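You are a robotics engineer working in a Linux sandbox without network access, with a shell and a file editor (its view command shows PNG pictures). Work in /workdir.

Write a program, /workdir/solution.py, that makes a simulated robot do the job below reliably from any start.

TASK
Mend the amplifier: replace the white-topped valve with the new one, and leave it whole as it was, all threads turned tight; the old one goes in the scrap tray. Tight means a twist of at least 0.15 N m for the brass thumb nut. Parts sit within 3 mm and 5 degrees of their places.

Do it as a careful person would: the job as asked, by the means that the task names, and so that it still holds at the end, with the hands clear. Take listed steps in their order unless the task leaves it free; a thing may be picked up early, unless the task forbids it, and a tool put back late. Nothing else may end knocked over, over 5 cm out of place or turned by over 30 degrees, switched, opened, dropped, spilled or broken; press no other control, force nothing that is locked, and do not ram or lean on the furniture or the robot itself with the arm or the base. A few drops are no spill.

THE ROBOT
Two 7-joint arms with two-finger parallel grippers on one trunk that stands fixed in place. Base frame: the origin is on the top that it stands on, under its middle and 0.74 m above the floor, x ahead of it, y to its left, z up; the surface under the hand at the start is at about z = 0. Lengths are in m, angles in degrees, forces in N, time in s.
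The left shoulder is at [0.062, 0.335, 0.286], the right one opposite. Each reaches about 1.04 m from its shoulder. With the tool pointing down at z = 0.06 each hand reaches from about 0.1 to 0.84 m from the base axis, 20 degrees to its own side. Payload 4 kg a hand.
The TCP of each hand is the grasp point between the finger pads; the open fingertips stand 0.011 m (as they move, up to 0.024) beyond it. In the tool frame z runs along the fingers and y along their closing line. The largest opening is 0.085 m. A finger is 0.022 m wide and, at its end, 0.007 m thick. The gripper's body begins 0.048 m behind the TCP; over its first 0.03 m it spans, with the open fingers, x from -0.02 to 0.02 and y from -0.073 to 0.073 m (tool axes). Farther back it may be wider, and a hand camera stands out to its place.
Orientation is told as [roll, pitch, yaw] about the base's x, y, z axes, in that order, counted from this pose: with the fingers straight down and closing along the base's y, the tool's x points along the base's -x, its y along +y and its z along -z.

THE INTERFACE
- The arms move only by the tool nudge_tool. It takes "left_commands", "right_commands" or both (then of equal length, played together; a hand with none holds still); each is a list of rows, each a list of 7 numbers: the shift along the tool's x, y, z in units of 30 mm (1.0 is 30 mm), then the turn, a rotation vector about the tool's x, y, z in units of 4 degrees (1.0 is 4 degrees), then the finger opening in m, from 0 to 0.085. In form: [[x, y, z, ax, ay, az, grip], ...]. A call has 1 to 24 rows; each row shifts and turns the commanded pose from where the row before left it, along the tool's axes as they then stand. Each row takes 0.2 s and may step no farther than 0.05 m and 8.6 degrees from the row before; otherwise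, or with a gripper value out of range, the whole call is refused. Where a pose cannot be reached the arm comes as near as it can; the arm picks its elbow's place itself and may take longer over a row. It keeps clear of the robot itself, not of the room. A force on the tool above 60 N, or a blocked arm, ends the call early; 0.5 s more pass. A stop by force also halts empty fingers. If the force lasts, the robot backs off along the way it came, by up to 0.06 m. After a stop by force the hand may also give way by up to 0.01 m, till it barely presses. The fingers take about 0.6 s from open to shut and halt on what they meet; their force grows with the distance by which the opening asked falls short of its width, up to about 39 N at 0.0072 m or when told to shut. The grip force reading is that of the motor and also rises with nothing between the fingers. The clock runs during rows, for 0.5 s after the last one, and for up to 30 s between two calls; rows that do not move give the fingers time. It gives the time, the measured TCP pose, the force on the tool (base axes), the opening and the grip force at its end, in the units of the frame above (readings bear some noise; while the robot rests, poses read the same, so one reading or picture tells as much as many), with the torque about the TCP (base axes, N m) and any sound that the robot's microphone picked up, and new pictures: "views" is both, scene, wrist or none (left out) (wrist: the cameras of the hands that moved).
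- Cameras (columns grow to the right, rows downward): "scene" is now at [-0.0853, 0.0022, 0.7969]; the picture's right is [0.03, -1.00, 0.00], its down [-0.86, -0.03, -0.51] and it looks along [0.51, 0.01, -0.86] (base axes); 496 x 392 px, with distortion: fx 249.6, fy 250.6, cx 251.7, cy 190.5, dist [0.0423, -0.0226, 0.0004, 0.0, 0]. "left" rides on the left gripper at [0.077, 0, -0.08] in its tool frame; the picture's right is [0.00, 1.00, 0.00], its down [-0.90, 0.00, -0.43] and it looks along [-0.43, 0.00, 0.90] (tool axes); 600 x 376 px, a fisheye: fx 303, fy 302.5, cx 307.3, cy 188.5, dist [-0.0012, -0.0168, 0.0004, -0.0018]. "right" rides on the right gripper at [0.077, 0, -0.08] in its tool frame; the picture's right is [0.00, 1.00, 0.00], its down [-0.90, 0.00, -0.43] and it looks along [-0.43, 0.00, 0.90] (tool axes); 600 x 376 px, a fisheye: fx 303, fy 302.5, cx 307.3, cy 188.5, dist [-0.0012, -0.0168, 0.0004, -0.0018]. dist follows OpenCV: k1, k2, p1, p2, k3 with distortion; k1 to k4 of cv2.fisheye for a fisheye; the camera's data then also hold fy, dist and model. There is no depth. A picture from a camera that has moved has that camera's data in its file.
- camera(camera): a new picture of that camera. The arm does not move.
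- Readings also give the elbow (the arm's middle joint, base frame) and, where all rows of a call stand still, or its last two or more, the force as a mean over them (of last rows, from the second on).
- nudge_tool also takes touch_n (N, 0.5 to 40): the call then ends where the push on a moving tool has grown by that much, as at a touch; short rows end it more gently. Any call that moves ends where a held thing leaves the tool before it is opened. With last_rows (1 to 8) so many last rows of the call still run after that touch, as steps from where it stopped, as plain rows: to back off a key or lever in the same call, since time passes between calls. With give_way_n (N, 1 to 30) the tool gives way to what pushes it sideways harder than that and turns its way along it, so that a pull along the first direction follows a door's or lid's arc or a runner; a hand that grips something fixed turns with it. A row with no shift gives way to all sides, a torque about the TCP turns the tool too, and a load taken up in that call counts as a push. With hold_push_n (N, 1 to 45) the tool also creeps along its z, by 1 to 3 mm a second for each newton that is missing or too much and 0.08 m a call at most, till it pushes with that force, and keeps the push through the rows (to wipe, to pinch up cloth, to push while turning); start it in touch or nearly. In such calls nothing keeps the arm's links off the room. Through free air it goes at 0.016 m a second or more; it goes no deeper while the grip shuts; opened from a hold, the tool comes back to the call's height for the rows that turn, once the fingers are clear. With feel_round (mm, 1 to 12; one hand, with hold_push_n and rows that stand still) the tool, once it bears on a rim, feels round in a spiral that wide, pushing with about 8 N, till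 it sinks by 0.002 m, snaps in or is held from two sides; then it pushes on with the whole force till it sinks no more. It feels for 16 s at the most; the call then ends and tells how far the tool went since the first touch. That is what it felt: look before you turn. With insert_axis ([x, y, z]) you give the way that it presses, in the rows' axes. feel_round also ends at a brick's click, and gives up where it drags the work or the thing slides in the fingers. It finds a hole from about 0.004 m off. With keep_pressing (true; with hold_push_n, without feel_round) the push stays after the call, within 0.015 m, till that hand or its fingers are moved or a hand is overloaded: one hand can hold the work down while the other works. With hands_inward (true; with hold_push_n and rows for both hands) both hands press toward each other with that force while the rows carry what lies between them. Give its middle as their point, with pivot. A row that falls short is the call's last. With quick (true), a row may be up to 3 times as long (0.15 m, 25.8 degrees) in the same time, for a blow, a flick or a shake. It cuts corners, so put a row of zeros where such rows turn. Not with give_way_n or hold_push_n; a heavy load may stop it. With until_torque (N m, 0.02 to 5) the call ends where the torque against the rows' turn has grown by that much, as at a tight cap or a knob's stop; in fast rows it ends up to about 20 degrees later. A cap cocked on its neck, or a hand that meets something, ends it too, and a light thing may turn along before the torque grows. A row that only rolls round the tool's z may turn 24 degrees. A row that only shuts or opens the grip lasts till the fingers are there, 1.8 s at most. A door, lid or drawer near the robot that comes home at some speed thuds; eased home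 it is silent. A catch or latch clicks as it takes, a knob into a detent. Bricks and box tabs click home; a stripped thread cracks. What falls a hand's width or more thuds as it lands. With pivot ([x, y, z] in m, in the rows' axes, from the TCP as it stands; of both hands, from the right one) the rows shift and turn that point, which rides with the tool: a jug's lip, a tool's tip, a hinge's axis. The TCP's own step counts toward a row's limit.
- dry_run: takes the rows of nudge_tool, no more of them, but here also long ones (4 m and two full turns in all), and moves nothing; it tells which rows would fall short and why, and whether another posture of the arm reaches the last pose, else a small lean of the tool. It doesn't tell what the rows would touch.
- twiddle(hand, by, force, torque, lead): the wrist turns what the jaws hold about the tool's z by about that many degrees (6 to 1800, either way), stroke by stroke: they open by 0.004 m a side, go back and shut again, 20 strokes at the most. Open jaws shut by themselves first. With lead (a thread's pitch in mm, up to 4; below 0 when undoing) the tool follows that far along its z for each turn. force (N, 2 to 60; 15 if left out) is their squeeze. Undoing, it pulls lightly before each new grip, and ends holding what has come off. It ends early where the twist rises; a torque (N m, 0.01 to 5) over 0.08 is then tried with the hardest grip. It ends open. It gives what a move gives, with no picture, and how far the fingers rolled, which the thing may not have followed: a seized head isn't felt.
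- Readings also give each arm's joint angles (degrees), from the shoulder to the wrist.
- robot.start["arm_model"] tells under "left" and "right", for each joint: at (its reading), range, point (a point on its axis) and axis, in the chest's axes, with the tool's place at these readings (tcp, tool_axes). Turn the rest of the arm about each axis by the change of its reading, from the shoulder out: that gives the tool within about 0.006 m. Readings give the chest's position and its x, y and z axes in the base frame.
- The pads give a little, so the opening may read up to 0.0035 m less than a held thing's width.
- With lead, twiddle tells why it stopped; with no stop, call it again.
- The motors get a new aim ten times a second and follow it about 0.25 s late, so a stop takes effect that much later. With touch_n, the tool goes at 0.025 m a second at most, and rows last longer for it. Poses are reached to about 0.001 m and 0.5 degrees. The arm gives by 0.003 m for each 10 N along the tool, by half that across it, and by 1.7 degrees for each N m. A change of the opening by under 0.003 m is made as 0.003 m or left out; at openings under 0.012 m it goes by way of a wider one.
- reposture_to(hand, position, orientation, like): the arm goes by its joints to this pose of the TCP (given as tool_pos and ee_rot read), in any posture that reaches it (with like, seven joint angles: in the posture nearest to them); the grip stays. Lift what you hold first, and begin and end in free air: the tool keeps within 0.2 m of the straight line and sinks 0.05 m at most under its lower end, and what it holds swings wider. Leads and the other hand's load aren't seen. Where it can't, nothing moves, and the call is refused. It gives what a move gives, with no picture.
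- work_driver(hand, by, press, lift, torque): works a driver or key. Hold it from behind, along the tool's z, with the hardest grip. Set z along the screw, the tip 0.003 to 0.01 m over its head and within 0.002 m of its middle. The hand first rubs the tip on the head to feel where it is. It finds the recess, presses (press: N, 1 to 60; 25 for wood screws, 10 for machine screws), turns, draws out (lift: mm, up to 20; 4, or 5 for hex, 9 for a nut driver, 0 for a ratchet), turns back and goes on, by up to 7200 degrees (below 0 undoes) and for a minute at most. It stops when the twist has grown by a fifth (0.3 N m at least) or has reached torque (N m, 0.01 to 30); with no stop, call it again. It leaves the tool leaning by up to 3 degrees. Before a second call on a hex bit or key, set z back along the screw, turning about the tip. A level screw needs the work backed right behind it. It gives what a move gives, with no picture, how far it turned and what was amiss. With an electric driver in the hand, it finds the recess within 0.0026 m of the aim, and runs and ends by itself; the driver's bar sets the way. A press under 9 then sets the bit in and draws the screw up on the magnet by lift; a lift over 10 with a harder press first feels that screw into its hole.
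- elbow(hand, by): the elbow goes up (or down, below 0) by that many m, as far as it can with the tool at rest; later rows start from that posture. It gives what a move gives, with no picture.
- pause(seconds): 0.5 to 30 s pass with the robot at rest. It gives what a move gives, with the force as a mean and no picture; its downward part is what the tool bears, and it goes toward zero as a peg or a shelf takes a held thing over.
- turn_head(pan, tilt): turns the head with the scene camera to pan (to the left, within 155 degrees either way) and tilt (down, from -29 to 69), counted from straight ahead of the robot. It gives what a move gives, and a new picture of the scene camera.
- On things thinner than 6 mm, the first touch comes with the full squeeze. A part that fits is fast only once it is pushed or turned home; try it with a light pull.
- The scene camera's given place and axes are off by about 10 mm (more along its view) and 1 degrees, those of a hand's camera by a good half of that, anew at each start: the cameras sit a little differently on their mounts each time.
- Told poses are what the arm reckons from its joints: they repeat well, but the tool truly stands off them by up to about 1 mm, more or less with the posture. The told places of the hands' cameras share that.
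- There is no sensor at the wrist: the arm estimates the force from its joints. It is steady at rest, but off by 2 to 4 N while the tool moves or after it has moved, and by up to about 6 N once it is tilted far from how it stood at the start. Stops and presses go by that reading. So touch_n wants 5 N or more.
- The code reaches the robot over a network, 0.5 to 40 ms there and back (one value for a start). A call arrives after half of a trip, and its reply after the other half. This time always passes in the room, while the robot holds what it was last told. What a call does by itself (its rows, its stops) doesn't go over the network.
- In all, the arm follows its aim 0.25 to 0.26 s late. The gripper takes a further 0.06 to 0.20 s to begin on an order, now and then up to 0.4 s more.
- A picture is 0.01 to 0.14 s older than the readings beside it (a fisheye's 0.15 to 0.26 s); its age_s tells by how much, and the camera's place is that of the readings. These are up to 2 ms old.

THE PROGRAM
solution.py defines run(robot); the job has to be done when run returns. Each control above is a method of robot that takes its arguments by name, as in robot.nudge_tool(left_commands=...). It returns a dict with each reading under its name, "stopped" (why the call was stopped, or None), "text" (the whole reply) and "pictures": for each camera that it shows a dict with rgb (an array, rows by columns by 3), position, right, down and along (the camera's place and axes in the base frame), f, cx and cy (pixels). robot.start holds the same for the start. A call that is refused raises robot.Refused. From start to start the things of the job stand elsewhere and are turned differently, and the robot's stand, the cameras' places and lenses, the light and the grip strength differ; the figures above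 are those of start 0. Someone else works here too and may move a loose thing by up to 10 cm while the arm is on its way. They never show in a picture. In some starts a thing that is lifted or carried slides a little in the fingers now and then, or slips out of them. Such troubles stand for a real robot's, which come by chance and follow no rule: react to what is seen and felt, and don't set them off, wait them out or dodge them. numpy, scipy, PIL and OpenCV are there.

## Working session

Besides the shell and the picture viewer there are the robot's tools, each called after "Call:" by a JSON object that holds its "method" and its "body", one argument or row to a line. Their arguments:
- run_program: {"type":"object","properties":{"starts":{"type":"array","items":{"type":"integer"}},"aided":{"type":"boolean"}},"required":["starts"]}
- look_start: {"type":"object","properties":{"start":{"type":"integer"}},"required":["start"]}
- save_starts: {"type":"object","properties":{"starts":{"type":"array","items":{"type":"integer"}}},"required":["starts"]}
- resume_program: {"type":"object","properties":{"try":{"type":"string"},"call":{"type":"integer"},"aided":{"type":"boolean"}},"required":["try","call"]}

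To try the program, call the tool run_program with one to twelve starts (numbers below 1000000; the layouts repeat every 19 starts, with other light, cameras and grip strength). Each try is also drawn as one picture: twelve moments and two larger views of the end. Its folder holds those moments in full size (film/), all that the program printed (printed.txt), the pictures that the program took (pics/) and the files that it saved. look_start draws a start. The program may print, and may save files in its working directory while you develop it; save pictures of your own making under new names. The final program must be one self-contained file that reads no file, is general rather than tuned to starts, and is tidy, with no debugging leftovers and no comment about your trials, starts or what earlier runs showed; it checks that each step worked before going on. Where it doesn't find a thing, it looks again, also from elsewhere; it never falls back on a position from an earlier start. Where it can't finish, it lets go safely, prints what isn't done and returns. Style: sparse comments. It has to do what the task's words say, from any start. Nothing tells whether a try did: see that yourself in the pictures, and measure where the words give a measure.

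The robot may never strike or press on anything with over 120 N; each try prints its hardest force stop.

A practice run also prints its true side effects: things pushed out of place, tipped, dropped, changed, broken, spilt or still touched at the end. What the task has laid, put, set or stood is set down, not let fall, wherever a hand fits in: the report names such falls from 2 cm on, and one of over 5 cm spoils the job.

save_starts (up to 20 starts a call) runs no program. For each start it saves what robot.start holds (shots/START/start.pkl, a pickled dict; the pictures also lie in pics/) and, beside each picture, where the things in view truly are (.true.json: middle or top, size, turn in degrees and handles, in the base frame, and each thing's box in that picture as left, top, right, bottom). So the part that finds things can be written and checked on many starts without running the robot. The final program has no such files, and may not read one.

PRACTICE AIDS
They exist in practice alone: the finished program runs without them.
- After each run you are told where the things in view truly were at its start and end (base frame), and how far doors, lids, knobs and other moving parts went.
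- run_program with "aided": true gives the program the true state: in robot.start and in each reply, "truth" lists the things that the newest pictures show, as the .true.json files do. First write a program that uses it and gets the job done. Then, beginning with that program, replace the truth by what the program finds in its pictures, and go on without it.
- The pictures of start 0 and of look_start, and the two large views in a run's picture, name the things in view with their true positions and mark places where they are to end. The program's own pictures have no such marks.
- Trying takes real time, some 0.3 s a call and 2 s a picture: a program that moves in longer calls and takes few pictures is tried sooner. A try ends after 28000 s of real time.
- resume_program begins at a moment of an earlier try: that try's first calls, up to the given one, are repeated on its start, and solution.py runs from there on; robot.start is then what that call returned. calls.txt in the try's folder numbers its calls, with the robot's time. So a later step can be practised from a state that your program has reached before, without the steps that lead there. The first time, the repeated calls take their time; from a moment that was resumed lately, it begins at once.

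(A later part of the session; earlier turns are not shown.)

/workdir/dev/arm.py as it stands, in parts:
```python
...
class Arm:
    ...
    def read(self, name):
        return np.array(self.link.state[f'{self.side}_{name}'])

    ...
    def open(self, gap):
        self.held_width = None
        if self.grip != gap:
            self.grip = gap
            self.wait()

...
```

```bash
cd /workdir; cat dev/job.py; cat dev/x1.py; cat dev/wrap.py; cat dev/mk.sh
```

```text
# ---------------------------------------------------------------- the job

HAND = np.vstack([lattice(part, 0.015) for part in (
    PALM, box((-0.04, 0.04), (-0.04, 0.04), (-0.078, -0.35)), box((0.04, 0.1), (-0.025, 0.025), (-0.062, -0.2)))])
BASE_GRIP, GLASS_GRIP, GRIP_DEPTH = 0.024, 0.0664, 0.013
NUT_GRIP, CAGE_GRIP = 0.0265, 0.0815
MEETING = np.array([0.33, 0.0, 0.25])


def hand_points(*gaps):
    return np.vstack([lattice(part, 0.006) for gap in gaps for part in finger_boxes(gap)] + [HAND])


def clearance(points, things):
    return min(thing.distance(points).min() for thing in things)


def pointing_down(yaw):
    return rot(UP, yaw) @ DOWN


def require(condition, complaint):
    if not condition:
        raise Trouble(complaint)


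class Job:
    def __init__(self, robot):
        self.link = Link(robot)
        self.left, self.right = Arm(self.link, 'left'), Arm(self.link, 'right')
        self.board = self.amp = None
        self.loose = {}

    def other(self, arm):
        return self.right if arm is self.left else self.left

    def use(self, arm):
        self.other(arm).park()
        return arm

    def obstacles(self, but=None):
        """What stands on the bench, the robot's own posts and the leaflet behind the board."""
        post = box((-0.04, 0.04), (-0.04, 0.04), (0, 0.34))
        feet = [np.zeros(3)] + [arm.chain.point[0] * [1, 1, 0] for arm in (self.left, self.right)]
        fixed = [Thing([], foot, rot(UP, yaw), bulk=[post]) for foot in feet for yaw in (0, 45)]
        fixed.append(Thing([], self.board.at([-0.064, -0.2, 0]), self.board.R,
                           bulk=[box((-0.022, 0.022), (-0.022, 0.022), (0, 0.025))]))
        fixed.append(Thing([], self.board.at([0.145, 0, 0]), self.board.R @ rot(Y, 25),
                           bulk=[box((0, 0.02), (-0.26, 0.26), (0, 0.3))]))
        return fixed + [self.amp] + [thing for name, thing in self.loose.items() if name != but]

    # ---- looking

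    def survey(self):
        picture = self.link.state['pictures']['scene']
        for pan in (None, 0, 30, -30):
            if pan is not None:
                picture = self.link.call('turn_head', pan=pan, tilt=62)['pictures']['scene']
            self.board = spot_board(View(picture, Camera()))
            if self.board:
                break
        require(self.board, 'the parts board was not found')
        for arm in (self.left, self.right):
            back = np.array([min(arm.p[0], 0.3), np.sign(arm.chain.shoulder[1]) * max(abs(arm.p[1]), 0.15), 0.34])
            arm.move(back, within=0.02)
        self.calibrate(self.use(self.right))
        views = self.calibrate(self.use(self.left))
        for name, spot in (('tray', spot_tray), ('new valve', spot_valve)):
            for view, end in itertools.product(views, (0.2, -0.2)):
                found = spot(view.without(self.obstacles()), self.board.at([0, end, 0]))
                if found:
                    self.loose[name] = found
                    break

    def calibrate(self, arm):
        """Finds how the hand's camera really sits by fitting the board, the chassis and the nut from all round."""
        p = self.board.at([-0.02, 0, 0.28])
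        arm.cross(p, arm.upright(p))
        views = [arm.look()]
        self.amp = spot_amplifier(views[0], self.board.p, self.board.yaw)
        require(self.amp, 'the amplifier was not found')
        for wrist, offset in ((132, [0, 0, 0.22]), (44, [0, 0.05, 0.28]), (-44, [0, 0, 0.22]), (-132, [0, -0.05, 0.28])):
            p = self.amp.at(offset)
            arm.travel(p, arm.upright(p, wrist))
            views.append(arm.look())
        fit(views, [self.board, self.amp], (30, 20, 10, 5), arm.camera)
        balance(arm.camera, views, self.board)
        nut = new_nut(self.amp.at([0, 0, CAGE_TOP]))
        support = fit(views, [self.board, self.amp, nut], camera=arm.camera)
        require(support[BOARD] > 120 and support[CHASSIS] > 120 and support[NUT] > 30, 'the camera could not be checked')
        self.nut_on_stud = nut
        for view, pose in zip(views, arm.poses_seen[-len(views):]):
            view.hide_hand(*pose)
        return views

    def sight_amplifier(self, arm, p, R):
        """Looks at the amplifier from the pose, given in its frame, and follows it if it has been moved."""
        for _ in range(4):
            before = self.amp.p
            arm.cross(self.amp.at(p), self.amp.R @ R, z=min(p[2], 0.26))
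            view = arm.look()
            if fit([view], [self.amp])[CHASSIS] < 25:
                self.amp = spot_amplifier(view, before, self.amp.yaw) or self.amp
                if fit([view], [self.amp], (12, 8, 4, 2.5))[CHASSIS] < 25:
                    p = np.add(p, 0.03 * UP)
                    continue
            if np.linalg.norm(self.amp.p - before) < 0.015:
                return view
        raise Trouble('the amplifier was not found')

    def search(self, arm, name, spot):
        """Finds a loose thing from above, where it was last or else anywhere round the board."""
        places = [self.board.at([x, y, 0]) for y in (-0.2, 0.2, -0.33, 0.33, 0) for x in (-0.08, 0.05)]
        if name in self.loose:
            places.insert(0, self.loose[name].p)
        for place in places:
            for _ in range(3):
                view = self.look_down(arm, place)
                found = spot(view.without(self.obstacles(name)), place)
                if found is None:
                    break
                self.loose[name] = found
                if np.linalg.norm((found.p - place)[:2]) < 0.06:
                    return view, found
                place = found.p
        raise Trouble(f'the {name} was not found')

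    def look_down(self, arm, place, z=0.21, wrist=0.0):
        p = np.r_[place[:2], z]
        out = (p - arm.chain.shoulder) * [1, 1, 0]
        p += unit(out) * (np.clip(np.linalg.norm(out), 0.24, 0.62) - np.linalg.norm(out))
        arm.cross(p, arm.upright(p, wrist), within=0.02)
        return arm.look()

    def free_spot(self, arm, size, tool_z, ends):
        """The place on the bare board with most room for something of this size."""
        for end in ends:
            centre = self.board.at([0.05, end * 0.2, BOARD_TOP])
            grid, colours, shown = self.look_down(arm, centre, 0.24).plan(centre, 0.2, 0.004)
            bare = cv2.medianBlur(((is_board(colours) > 0.5) & shown).astype(np.uint8), 5)
            room = cv2.distanceTransform(bare, cv2.DIST_L2, 3) * 0.004
            footprint = lattice(box((-size[0] / 2, size[0] / 2), (-size[1] / 2, size[1] / 2), (0,)), 0.012) @ self.board.R.T
            options = []
            for p in grid[20:-20:2, 20:-20:2].reshape(-1, 3):
                cells = np.round((p + footprint - grid[0, 0]) / 0.004).astype(int)
                options.append((room[cells[:, 0], cells[:, 1]].min(), tuple(p)))
            for margin, p in sorted(options, reverse=True):
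                p, at = np.array(p), np.r_[p[:2], tool_z]
                if margin > 0.008 and arm.reaches(at, arm.rolled(at, DOWN, 0)) and self.amp.distance(at[None]) > 0.06:
                    return p
        raise Trouble('no room was found on the board')

    # ---- the nut and the cage

    def over_stud(self, arm, z, wrist):
        p = self.amp.at([0, 0, z])
        return p, arm.rolled(p, DOWN, wrist)

    def unscrew_nut(self):
        arm = self.use(self.left)
        stroke = 264 * arm.chain.roll_sign
        view = self.sight_amplifier(arm, [0, 0, 0.21], self.amp.R.T @ self.over_stud(arm, 0.21, stroke / 2)[1])
        nut = new_nut(self.amp.at([0, 0, CAGE_TOP]))
        require(fit([view], [nut])[NUT] > 8, 'the nut is not on the stud')
        arm.open(0.038)
        p, R = self.over_stud(arm, CAGE_TOP + NUT_GRIP, stroke / 2)
        require(not arm.feel(p, 0.005), 'the fingers met something beside the nut')
        rise = NUT_PITCH * 264 / 360
        for done in range(1, 14):
            arm.arrive(p, R, 0.0008)
            arm.shut(NUT_WIDTH)
            if done * 264 < 360 * NUT_TURNS:
                arm.spin(-264, -rise)
                p = p + rise * UP
            else:
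                arm.line(arm.aim_p + 0.001 * UP)
                arm.spin(-264, -rise)
                if not arm.feel(arm.aim_p + 0.008 * UP, 0.001):
                    break
            arm.open(0.038)
            arm.spin(264)
        else:
            raise Trouble('the nut did not come off')
        arm.move(arm.aim_p + 0.02 * UP, step=0.006)
        self.loose['nut'] = self.set_down(arm, new_nut(self.free_spot(arm, (0.05, 0.05), 0.035, (-1, 1))), NUT_GRIP, None)

    def set_down(self, arm, thing, grip_height, R, z=0.21):
        p = thing.at([0, 0, grip_height])
        R = arm.rolled(p, DOWN, 0) if R is None else R
        arm.cross(p + 0.04 * UP, R, z)
        if not arm.feel(p + 0.006 * UP, 0.005):
            arm.feel(p - 0.015 * UP, 0.0015)
        require(abs(arm.p[2] - p[2]) < 0.012, 'something is in the way on the board')
        arm.open(arm.held_width + 0.014)
        arm.move(arm.aim_p + 0.05 * UP, step=0.02)
        return thing

    def across(self, arm, thing, p):
        """The upright hand that closes along the thing's x axis, the way round that is easier on the wrist."""
        return min((pointing_down(thing.yaw + yaw) for yaw in (90, -90)), key=lambda R: abs(arm.chain.posture(p, R)[0][6]))

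    def lift_cage_off(self):
        arm = self.use(self.left)
        place = new_cage(self.free_spot(arm, (CAGE_WIDTH, 0.118), 0.09, (1, -1)), self.board.yaw)
        R = self.across(arm, self.amp, self.amp.at([0, 0, CAGE_TOP]))
        self.cage_grip = self.amp.R.T @ R
        self.sight_amplifier(arm, [0, 0, 0.21], self.cage_grip)
        arm.open(0.068)
        p, R = self.amp.at([0, 0, CHASSIS_TOP + CAGE_GRIP]), self.amp.R @ self.cage_grip
        arm.move(p + 0.045 * UP, R, within=0.001)
        require(not arm.feel(p, 0.005), 'the fingers met something beside the cage')
        arm.shut(CAGE_WIDTH)
        arm.move(p + 0.02 * UP, step=0.005)
        arm.move(p + 0.11 * UP, step=0.012)
        self.loose['cage'] = self.set_down(arm, place, CAGE_GRIP, place.R @ self.cage_grip, 0.255)

    def pick_up(self, arm, name, spot, grasp, width):
        """Takes a loose thing, looking at it again from close by before the hand goes down."""
        view, thing = self.search(arm, name, spot)
        fit([view], [thing], (12, 8, 4, 2.5))
        for _ in range(3):
            p, R = grasp(thing)
            arm.cross(p - 0.065 * R[:, 2], R)
            close, before = arm.look(), thing.p
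            support = fit([close], [thing], (12, 8, 4, 2.5))
            if sum(support.values()) > 15 and np.linalg.norm(thing.p - before) < 0.008:
                break
            view, thing = self.search(arm, name, spot)
            fit([view], [thing], (12, 8, 4, 2.5))
        fit([view, close], [thing])
        p, R = grasp(thing)
        arm.open(width + 0.016)
        arm.move(p - 0.04 * R[:, 2], R, within=0.001)
        require(not arm.feel(p, 0.005), f'the fingers met something beside the {name}')
        arm.shut(width)
        del self.loose[name]
        return thing.relative(arm.p, arm.R)

    def refit_cage(self):
        arm = self.use(self.left)
        yaw = self.loose['cage'].yaw

        def grasp(cage):
            return cage.at([0, 0, CAGE_GRIP]), rot(UP, yaw + wrap(cage.yaw - yaw, 180)) @ self.cage_grip

        self.sight_amplifier(arm, [0, 0, 0.22], self.cage_grip)
        self.pick_up(arm, 'cage', spot_cage, grasp, CAGE_WIDTH)
        self.sight_amplifier(arm, [0, 0, 0.255], self.cage_grip)
        p, R = self.amp.at([0, 0, CHASSIS_TOP + CAGE_GRIP]), self.amp.R @ self.cage_grip
        arm.move(p + 0.1 * UP, R, within=0.001)
        require(not arm.feel(p + 0.02 * UP, 0.005), 'the cage does not go over the valves')
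        arm.arrive(p + 0.02 * UP, R, 0.0006)
        arm.feel(p - 0.006 * UP)
        if arm.p[2] > p[2] + 0.003:
            arm.wait(2, hold_push_n=10, feel_round=4)
            arm.feel(np.r_[arm.p[:2], p[2] - 0.006])
        require(arm.p[2] < p[2] + 0.002, 'the cage does not sit down')
        arm.open(0.068)
        arm.move(arm.aim_p + 0.06 * UP, step=0.012)

    def refit_nut(self):
        arm = self.use(self.left)
        stroke = 264 * arm.chain.roll_sign

        def grasp(nut):
            p = nut.at([0, 0, NUT_GRIP])
            return p, arm.rolled(p, DOWN, 0)

        self.pick_up(arm, 'nut', spot_nut, grasp, NUT_WIDTH)
        self.sight_amplifier(arm, [0, 0, 0.21], self.amp.R.T @ self.over_stud(arm, 0.21, -stroke / 2)[1])
        started = CAGE_TOP + NUT_TURNS * NUT_PITCH + NUT_GRIP
        p, R = self.over_stud(arm, started, -stroke / 2)
        arm.move(p + 0.013 * UP, R, step=0.01, within=0.0006)
        arm.feel(p - 0.005 * UP, 0.0015, 6)
        if arm.p[2] > started + 0.004:
            arm.wait(2, hold_push_n=6, feel_round=4)
        require(arm.p[2] < started + 0.003, 'the nut does not go onto the stud')
        p[2] = arm.p[2]
        arm.spin(264, hold_push_n=4)
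        rise = NUT_PITCH * 264 / 360
        for done in range(1, 7):
            arm.open(0.038)
            arm.spin(-264)
            arm.arrive(p - done * rise * UP, R, 0.0008)
            arm.shut(NUT_WIDTH)
            arm.spin(264, rise)
        arm.open(0.038)
        arm.spin(-132)
        arm.arrive(p - 7 * rise * UP, arm.rolled(p, DOWN, 0), 0.0008)
        for _ in range(4):
            reply = self.link.call('twiddle', hand=arm.side, by=540, force=30, torque=0.28, lead=1000 * NUT_PITCH)
            arm.sync()
            if 'rose' in (reply['stopped'] or '') and abs(reply['fingers rolled']) < 15:
                break
        else:
            raise Trouble('the nut did not come tight')
        arm.grip = None
        arm.open(0.04)
        arm.move(arm.aim_p + 0.05 * UP, step=0.012)

    # ---- the valves

    def meeting(self, top):
        """The valve where the hands pass it, its x axis toward the hand that has its base."""
        toward_top = np.sign(top.chain.shoulder[1]) * Y
        R = axes(UP + 0.36 * toward_top, -toward_top)
        return new_valve(MEETING - BASE_GRIP * R[:, 2], R)

    def base_grasp(self, valve):
        R = axes(-valve.R[:, 0], -valve.R[:, 2])
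        return valve.at([0, 0, BASE_GRIP]) - GRIP_DEPTH * R[:, 2], R

    def inspect(self, top, held):
        """Shows the valve in the top hand to the other hand's camera from three sides; returns how it sits."""
        viewer, valve = self.other(top), self.meeting(top)
        p, R = self.base_grasp(valve)
        viewer.cross(p - 0.07 * R[:, 2], R, 0.26)
        camera, views = Camera(), []
        camera.gain = viewer.camera.gain
        p = valve.at([0, 0, GLASS_GRIP + 0.04])
        side = 1 if top.q[6] > 0 else -1
        for wrist in (115 * side, 0, -115 * side):
            top.travel(p, top.rolled(p, axes(-valve.R[:, 2], X), wrist))
            views.append(viewer.look().seen_from(top.p, top.R, camera))
        held.solids = [RAISED_BASE, SPIGOT]
        support = fit(views, [held], (20, 12, 6, 3, 2.5), camera)
        require(support[RAISED_BASE] > 60, 'the valve in the hand was not seen well')
        key = stripe_angle(views, held)
        if key is not None:
            held.R = held.R @ rot(UP, key)
        return key is not None

    def pass_down(self, top, held, receiver):
        """The other hand takes the valve by its base."""
        valve = self.meeting(top)
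        top.travel(valve.at([0, 0, GLASS_GRIP]), top.rolled(valve.p, axes(-valve.R[:, 2], X), top.q[6]))
        actual = held.carried(top.p, top.R)
        p, R = self.base_grasp(new_valve(actual.p, axes(actual.R[:, 2], valve.R[:, 0])))
        receiver.open(0.052)
        receiver.move(p - 0.05 * R[:, 2], R)
        require(not receiver.feel(p, 0.005), 'the hands met')
        receiver.shut(BASE_WIDTH)
        top.open(0.052)
        top.move(top.aim_p - 0.06 * top.aim_R[:, 2], step=0.015)
        return actual.relative(receiver.p, receiver.R)

    def pull_old_valve(self):
        arm = self.use(self.left)
        grip = self.amp.R.T @ self.across(arm, self.amp, self.amp.at([0, 0, 0.12]))
        view = self.sight_amplifier(arm, [0, 0, 0.22], grip)
        dome = lathe((0.072, 0.008), (0.076, 0.006), (0.08, 0.003)) + VALVE_SEAT * UP
        levels = {y: np.median(light(view.colour(view.project(self.amp.at(dome + y * Y)))))
                  for y in (-SOCKET_SPACING / 2, SOCKET_SPACING / 2)}
        self.socket = max(levels, key=levels.get) * Y
        require(max(levels.values()) > 1.5 * min(levels.values()), 'neither valve has a white top')
        valve = new_valve(self.amp.at(self.socket + VALVE_SEAT * UP), self.amp.R @ rot(UP, 180))
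        p, R = valve.at([0, 0, GLASS_GRIP]), self.amp.R @ grip
        arm.open(0.044)
        arm.move(p + 0.065 * UP, R, within=0.001)
        require(not arm.feel(p, 0.005), 'the fingers met something beside the old valve')
        arm.shut(GLASS_WIDTH)
        held = valve.relative(arm.p, arm.R)
        arm.move(p + 0.02 * UP, step=0.003)
        arm.move(p + 0.12 * UP, step=0.015)
        return arm, held

    def scrap_old_valve(self):
        self.use(self.right)
        view, tray = self.search(self.right, 'tray', spot_tray)
        fit([view], [tray], (8, 5, 3))
        top, held = self.pull_old_valve()
        arm = self.other(top)
        p = self.meeting(top).at([0, 0, GLASS_GRIP + 0.04])
        top.cross(p, top.rolled(p, axes(-self.meeting(top).R[:, 2], X), 100), 0.26)
        self.inspect(top, held)
        held = self.pass_down(top, held, arm)
        top.park()
        options = []
        for sign in (1, -1):
            axis = sign * tray.R[:, 1]
            R = axes(axis, UP) @ axes(held.R[:, 2], -UP).T
            p = tray.at([0, 0, TRAY_FLOOR + 0.016]) - R @ held.at([0, 0, VALVE_LENGTH / 2])
            if arm.reaches(p, R):
                options.append((abs(arm.chain.posture(p, R)[0][6]), p, R))
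        require(options, 'the tray is out of reach')
        _, p, R = min(options, key=lambda option: option[0])
        arm.cross(p + 0.05 * UP, R)
        if not arm.feel(p + 0.005 * UP, 0.005):
            arm.feel(p - 0.004 * UP, 0.0015)
        require(arm.p[2] < p[2] + 0.005, 'the old valve does not go down into the tray')
        arm.open(0.042)
        arm.move(arm.aim_p + 0.06 * UP, step=0.012)

    def lying_grasp(self, valve, arms):
        """The best way for one of the arms to take the lying valve by its base, with the camera over the pins."""
        axis, points = valve.R[:, 2], hand_points(BASE_WIDTH, BASE_WIDTH + 0.012)
        obstacles = self.obstacles('new valve')
        straight = axes(axis, UP)
        straight = axes(-straight[:, 0], -axis)
        options = []
        for arm, roll, pitch, depth in itertools.product(arms, range(-24, 25, 6), range(-30, 16, 6), (0.013, 0.016, 0.019)):
            R = straight @ rot(X, roll) @ rot(Y, pitch)
            p = valve.at([0, 0, BASE_GRIP]) - depth * R[:, 2]
            hand = p + points @ R.T
            cost = (abs(roll) + 0.7 * abs(pitch)) / 30 + 100 * (depth - 0.013)
            if min(hand[:, 2].min(), clearance(hand, [self.board])) > 0 and arm.reaches(p, R):
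                room = min(clearance(hand[hand[:, 2] < 0.06], obstacles) / 0.004, clearance(hand[hand[:, 2] >= 0.06], obstacles) / 0.012)
                if room > 0:
                    options.append((cost + 3 * max(0, 1 - room), arm, p, R))
        require(options, 'no way was found to take the new valve')
        return min(options, key=lambda option: option[0])[1:]

    def take_new_valve(self):
        arm = self.use(self.left)
        view, valve = self.search(arm, 'new valve', spot_valve)
        views = [view, self.look_down(arm, valve.at([0, 0, 0.04]), 0.19, 100)]
        fit(views, [valve], (10, 6, 3, 2.5))
        arm, p, R = self.lying_grasp(valve, [arm])
        arm.cross(p - 0.07 * R[:, 2], arm.leaned(p - 0.07 * R[:, 2], R), within=0.01)
        views.append(arm.look())
        fit(views, [valve], (6, 3, 2.5))
        arm, p, R = self.lying_grasp(valve, [arm])
        arm.open(BASE_WIDTH + 0.012)
        arm.move(p - 0.04 * R[:, 2], R, within=0.001)
        require(not arm.feel(p, 0.004), 'the fingers met something beside the new valve')
        arm.shut(BASE_WIDTH)
        del self.loose['new valve']
        held = valve.relative(arm.p, arm.R)
        arm.move(p - 0.05 * R[:, 2], step=0.015, within=0.01)
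        return arm, held

    def pass_up(self, giver, held, key):
        """The other hand takes the valve by its glass, closing along the key."""
        top = self.other(giver)
        valve = self.meeting(top)
        R = valve.R @ axes(held.R[:, 2], -UP).T
        giver.cross(valve.p - R @ held.p, R, 0.24)
        actual = held.carried(giver.p, giver.R)
        p = actual.at([0, 0, GLASS_GRIP])
        R = top.rolled(p, axes(-actual.R[:, 2], X), 0)
        top.open(0.056)
        top.cross(p - 0.06 * R[:, 2], R, 0.3)
        top.look(), giver.look()
        require(not top.feel(p, 0.005), 'the hands met')
        top.shut(GLASS_WIDTH)
        giver.open(0.056)
        giver.move(giver.aim_p - 0.07 * giver.aim_R[:, 2], step=0.015)
        return top, actual.relative(top.p, top.R)

def run(robot): pass
def experiment(robot):
    j = Job(robot)
    j.survey()
    note('board', j.board.p, j.board.yaw, 'amp', j.amp.p, j.amp.yaw, {k: (t.p, t.yaw) for k, t in j.loose.items()})
    arm, held = j.take_new_valve()
    note('held', held.p, held.R[:, 2])
    top, held = j.pass_up(arm, held, None)
    note('held', held.p, held.R[:, 2])
    ok = j.inspect(top, held)
    note('held', held.p, held.R[:, 2], held.yaw, ok)


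# ======== dev wrapper
import pickle as _pk, sys as _sys, os as _os, time as _time, traceback as _tb
np.set_printoptions(precision=4, suppress=True, linewidth=200)
_log = open('log.txt', 'w', buffering=1)
def note(*a): print(*a, file=_log)
_F = lambda v, k=1, d=1: '[' + ','.join(f'{x * k:.{d}f}' for x in v) + ']'
class _Rec:
    def __init__(s, robot, replay=None, upto=0):
        s.robot, s.Refused, s.n, s.seen = robot, robot.Refused, 0, {}
        s.tape = []
        if replay:
            with open(replay, 'rb') as f:
                try:
                    while len(s.tape) <= upto: s.tape.append(_pk.load(f))
                except EOFError: pass
        s.start = s.tape[0] if s.tape else robot.start
        s.out = open('tape.pkl', 'wb'); _pk.dump(s.start, s.out)
        s.truth(s.start)
    def truth(s, r):
        for t in r.get('truth') or []:
            if 'centre' not in t or 'leaflet' in t['name']: continue
            name = t['name']
            if name == 'valve' and 'good' in s.seen and np.linalg.norm(np.subtract(t['centre'], s.seen['good'][0])) < 0.012: name = 'good'
            elif name == 'valve' and 'good' not in s.seen and t['centre'][2] > 0.08: name = 'good'
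            v = (t['centre'], t['yaw'], t['tilt'])
            if s.seen.get(name) != v: note('        T', name, _F(v[0], 1000, 0), v[1], v[2])
            s.seen[name] = v
    def __getattr__(s, name):
        def call(**kw):
            if name != 'dry_run': s.n += 1
            if s.n < len(s.tape) and name != 'dry_run':
                old, _, r = s.tape[s.n]
                if old != name: raise SystemExit(f'replay: call {s.n} is {name}, tape has {old}')
            else:
                r = getattr(s.robot, name)(**kw)
            if name == 'dry_run': return r
            _pk.dump((name, kw, r), s.out); s.out.flush()
            side = kw.get('hand') or kw.get('camera') or ('left' if 'left_commands' in kw else 'right')
            f = _sys._getframe(1); path = []
            while f:
                if f.f_code.co_name not in ('call', 'follow', 'line', 'run', '_run', '<module>', '<lambda>', 'attempt') and f.f_code.co_filename == call.__code__.co_filename: path.append(f.f_code.co_name)
                f = f.f_back
            opts = {k: v for k, v in kw.items() if 'commands' not in k and k not in ('hand', 'camera')}
            rows = len(kw.get(side + '_commands', []))
            line = f'{s.n} {r.get("clock", "")} {".".join(path[::-1][-4:])} {side[0].upper()}{rows or ""} {opts or ""}'
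            if name != 'camera' and side + '_tool_pos' in r:
                g = lambda k: r[side + '_' + k]
                extra = [x for x in r['text'].split('\n') if not x.startswith(('left_', 'right_', 'chest', 'head', 'clock', 'hardest')) and 'joints allow' not in x]
                line += f' {_F(g("tool_pos"), 1000)} {_F(g("ee_rot"))} F{_F(g("ft_force"))} g{g("finger_gap") * 1000:.1f} q{_F(g("joint angles"), 1, 0)} ' + ' | '.join(extra)
            note(line); s.truth(r)
            return r
        return call
_run = run
def run(robot):
    rec = _Rec(robot, *globals().get('REPLAY', ()))
    try: globals().get('experiment', _run)(rec)
    except Exception:
        note(_tb.format_exc()); print(_tb.format_exc()[-300:])
    note('cpu', _time.process_time())
#!/bin/bash
cd /workdir; cat "$@" > solution.py
```

View /workdir/start0/pics/000_scene.png

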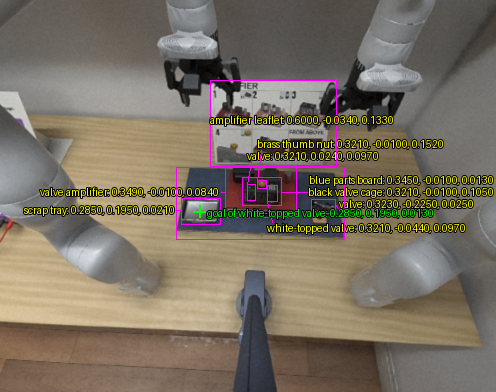

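```bash
cd /workdir; dev/mk.sh dev/see.py dev/arm.py dev/job.py dev/x1.py dev/wrap.py; python -c "import ast;ast.parse(open('solution.py').read())"
```

```text
(no output)
```

Call:
{"method": "run_program", "body": {
  "starts": [3],
  "aided": true
}}

```text
start 3: the program ran to its end; ended at 41 s after 25 calls; force stops 0; side effects: none; picture: runs/015_start3/film.png
truly, at the start (base frame, m): black valve cage middle [0.221, -0.01, 0.105], turned -90.0 degrees; valve middle [0.221, 0.024, 0.097], turned -90.0 degrees; valve middle [0.182, -0.313, 0.019], turned -12.0 degrees; brass thumb nut middle [0.221, -0.01, 0.152], turned -90.0 degrees; white-topped valve middle [0.221, -0.044, 0.097], turned -90.0 degrees; scrap tray top [0.185, 0.195, 0.013], turned -90.0 degrees; amplifier leaflet middle [0.498, -0.012, 0.133], turned -91.0 degrees; valve amplifier middle [0.249, -0.01, 0.084], turned -90.0 degrees; blue parts board middle [0.245, -0.01, 0.013], turned -90.0 degrees; scrap tray middle [0.185, 0.195, 0.021], turned -90.0 degrees
truly, at the end (base frame, m): black valve cage middle [0.221, -0.01, 0.105], turned -90.0 degrees; valve middle [0.221, 0.024, 0.097], turned -90.0 degrees; valve middle [0.182, -0.313, 0.019], turned -12.0 degrees; brass thumb nut middle [0.221, -0.01, 0.152], turned -90.0 degrees; white-topped valve middle [0.221, -0.044, 0.097], turned -90.0 degrees; scrap tray top [0.185, 0.195, 0.013], turned -90.0 degrees
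^^^^^^^^^^^^^^^^^
  File "solution.py", line 604, in travel
    self.arrive(p, R, within)
    ~~~~~~~~~~~^^^^^^^^^^^^^^
  File "solution.py", line 582, in arrive
    raise Trouble(f'the {self.side} hand did not get where it was sent')
<run_path>.Trouble: the right hand did not get where it was sent
```

```bash
cd /workdir; cat runs/015_start3/log.txt | cut -c1-330
```

```text
        T black valve cage [221,-10,105] -90.0 0
        T good [221,24,97] -90.0 0
        T valve [182,-313,19] -12.0 82
        T brass thumb nut [221,-10,152] -90.0 0
        T white-topped valve [221,-44,97] -90.0 0
        T valve amplifier [249,-10,84] -90.0 0
        T blue parts board [245,-10,13] -90.0 0
        T scrap tray [185,195,21] -90.0 0
1 1.5 experiment.survey.move L4  [299.1,150.2,339.3] [0.0,-0.3,0.0] F[0.3,-0.2,1.2] g85.2 q[-2,-1,-38,101,-0,79,144] 
2 2.2 experiment.survey.move R1  [300.4,-205.9,339.9] [0.0,0.0,0.0] F[0.4,1.6,1.4] g85.2 q[84,-10,48,107,8,80,142] 
3 7.5 survey.use.park.travel L24  [288.4,242.8,643.9] [-76.8,0.1,87.3] F[3.8,0.9,1.9] g85.2 q[-4,-52,-13,108,-2,47,81] 
4 10.5 survey.use.park.travel L12  [283.3,289.1,795.8] [0.0,54.9,170.3] F[2.3,0.5,2.0] g85.2 q[-19,-20,3,42,-26,106,13] 
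5 14.1 survey.calibrate.cross.travel R15  [218.7,-27.7,279.7] [-0.2,0.0,-117.0] F[-0.4,-0.5,0.5] g85.2 q[89,7,31,106,-4,69,6] 
6 14.9 survey.calibrate.cross.travel R {'by': 0.4} [218.7,-27.5,279.8] [-0.2,0.0,-116.8] F[-0.3,-0.2,0.5] g85.2 q[89,7,31,106,-4,69,6] right hand out of reach, approached as far as the arm can: row 1
7  experiment.survey.calibrate.look R 
8 19.4 experiment.survey.calibrate.travel R18  [213.9,-13.4,220.4] [-0.2,0.0,16.9] F[-0.9,0.2,1.1] g85.2 q[74,12,12,111,-3,58,136] 
9  experiment.survey.calibrate.look R 
10 22.1 experiment.survey.calibrate.travel R11  [212.2,36.9,281.2] [0.0,0.0,-67.7] F[0.1,0.9,-0.2] g85.2 q[88,14,26,96,-7,71,52] 
11 22.9 experiment.survey.calibrate.travel R {'by': 0.4} [212.2,36.4,280.8] [0.0,0.0,-67.5] F[-0.5,0.7,-0.4] g85.2 q[88,14,26,96,-7,71,52] right hand out of reach, approached as far as the arm can: row 1
12  experiment.survey.calibrate.look R 
13 25.8 experiment.survey.calibrate.travel R12  [214.2,-14.0,221.0] [-0.1,-0.2,-159.4] F[-0.9,-0.5,0.4] g85.2 q[97,13,41,111,-10,59,-31] 
14 26.6 experiment.survey.calibrate.travel R {'by': 0.4} [214.6,-14.0,221.1] [-0.1,-0.2,-159.2] F[-0.8,-0.5,0.3] g85.2 q[97,13,41,111,-10,59,-31] right hand out of reach, approached as far as the arm can: row 1
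15  experiment.survey.calibrate.look R 
16 29.6 experiment.survey.calibrate.travel R12  [217.2,-63.1,281.5] [0.2,0.0,108.4] F[-0.9,1.4,0.0] g85.2 q[110,2,53,110,-2,69,-128] 
17 30.4 experiment.survey.calibrate.travel R {'by': 0.4} [217.4,-63.3,281.2] [0.3,0.1,108.5] F[-0.7,0.9,-0.6] g85.2 q[110,2,53,110,-2,69,-128] right hand out of reach, approached as far as the arm can: row 1
18  experiment.survey.calibrate.look R 
19 34.2 survey.use.park.travel R24  [234.4,-123.4,419.3] [-9.4,44.7,75.2] F[-0.5,0.0,-1.5] g85.2 q[111,44,92,78,0,118,-113] right hand out of reach, approached as far as the arm can: row 14 (row 14: joint 6 at its end (1 is at the shoulder); short by 0.004 m and 2.0 degrees)
20 34.9 survey.use.park.travel R24  [234.6,-123.6,419.2] [-9.5,44.9,75.0] F[-0.3,-0.1,-1.4] g85.2 q[110,44,92,78,0,118,-113] right hand out of reach, approached as far as the arm can: row 1 (row 1: joint 6 at its end (1 is at the shoulder); short by 0.011 m and 7.0 degrees)
21 35.6 survey.use.park.travel R3  [234.5,-123.6,420.0] [-9.6,44.3,75.0] F[-0.1,0.9,-2.5] g85.2 q[111,43,92,78,0,118,-114] right hand out of reach, approached as far as the arm can: row 1 (row 1: joint 6 at its end (1 is at the shoulder); short by 0.01 m and 7.0 degrees)
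22 36.7 survey.use.park.travel R {'by': 0.4} [234.5,-123.7,420.0] [-9.6,44.4,74.9] F[-0.5,0.7,-0.9] g85.2 q[110,40,86,78,3,118,-119] right hand out of reach, approached as far as the arm can: row 1
23 40.0 use.park.travel.arrive R13  [280.6,-274.8,764.3] [-2.0,54.7,179.4] F[-0.5,0.8,-0.9] g85.2 q[176,26,176,53,-3,97,-2] right hand out of reach, approached as far as the arm can: row 12 (row 12: joint 1, 3 at its end (1 is at the shoulder); short by 0.003 m and 1.0 degrees)
24 40.7 use.park.travel.arrive R2  [280.8,-273.5,766.2] [-1.2,54.6,180.0] F[0.2,1.6,0.1] g85.2 q[175,25,175,52,-3,98,-2] right hand out of reach, approached as far as the arm can: row 1 (row 1: joint 1, 3 at its end (1 is at the shoulder); short by 0.016 m and 4.0 degrees)
25 41.4 use.park.travel.arrive R2  [280.9,-273.3,767.3] [-1.2,54.6,-179.5] F[0.4,1.2,-0.1] g85.2 q[176,25,175,52,-3,98,-2] right hand out of reach, approached as far as the arm can: row 1 (row 1: joint 1, 3 at its end (1 is at the shoulder); short by 0.016 m and 4.0 degrees)
Traceback (most recent call last):
  File "solution.py", line 1181, in run
    try: globals().get('experiment', _run)(rec)
         ~~~~~~~~~~~~~~~~~~~~~~~~~~~~~~~~~^^^^^
  File "solution.py", line 1116, in experiment
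    j.survey()
    ~~~~~~~~^^
  File "solution.py", line 730, in survey
    views = self.calibrate(self.use(self.left))
                           ~~~~~~~~^^^^^^^^^^^
  File "solution.py", line 701, in use
    self.other(arm).park()
    ~~~~~~~~~~~~~~~~~~~~^^
  File "solution.py", line 622, in park
    self.travel(*self.chain.forward(PARKED)[:2], within=0.03)
    ~~~~~~~~~~~^^^^^^^^^^^^^^^^^^^^^^^^^^^^^^^^^^^^^^^^^^^^^^
  File "solution.py", line 604, in travel
    self.arrive(p, R, within)
    ~~~~~~~~~~~^^^^^^^^^^^^^^
  File "solution.py", line 582, in arrive
    raise Trouble(f'the {self.side} hand did not get where it was sent')
<run_path>.Trouble: the right hand did not get where it was sent

cpu 0.997205171
```

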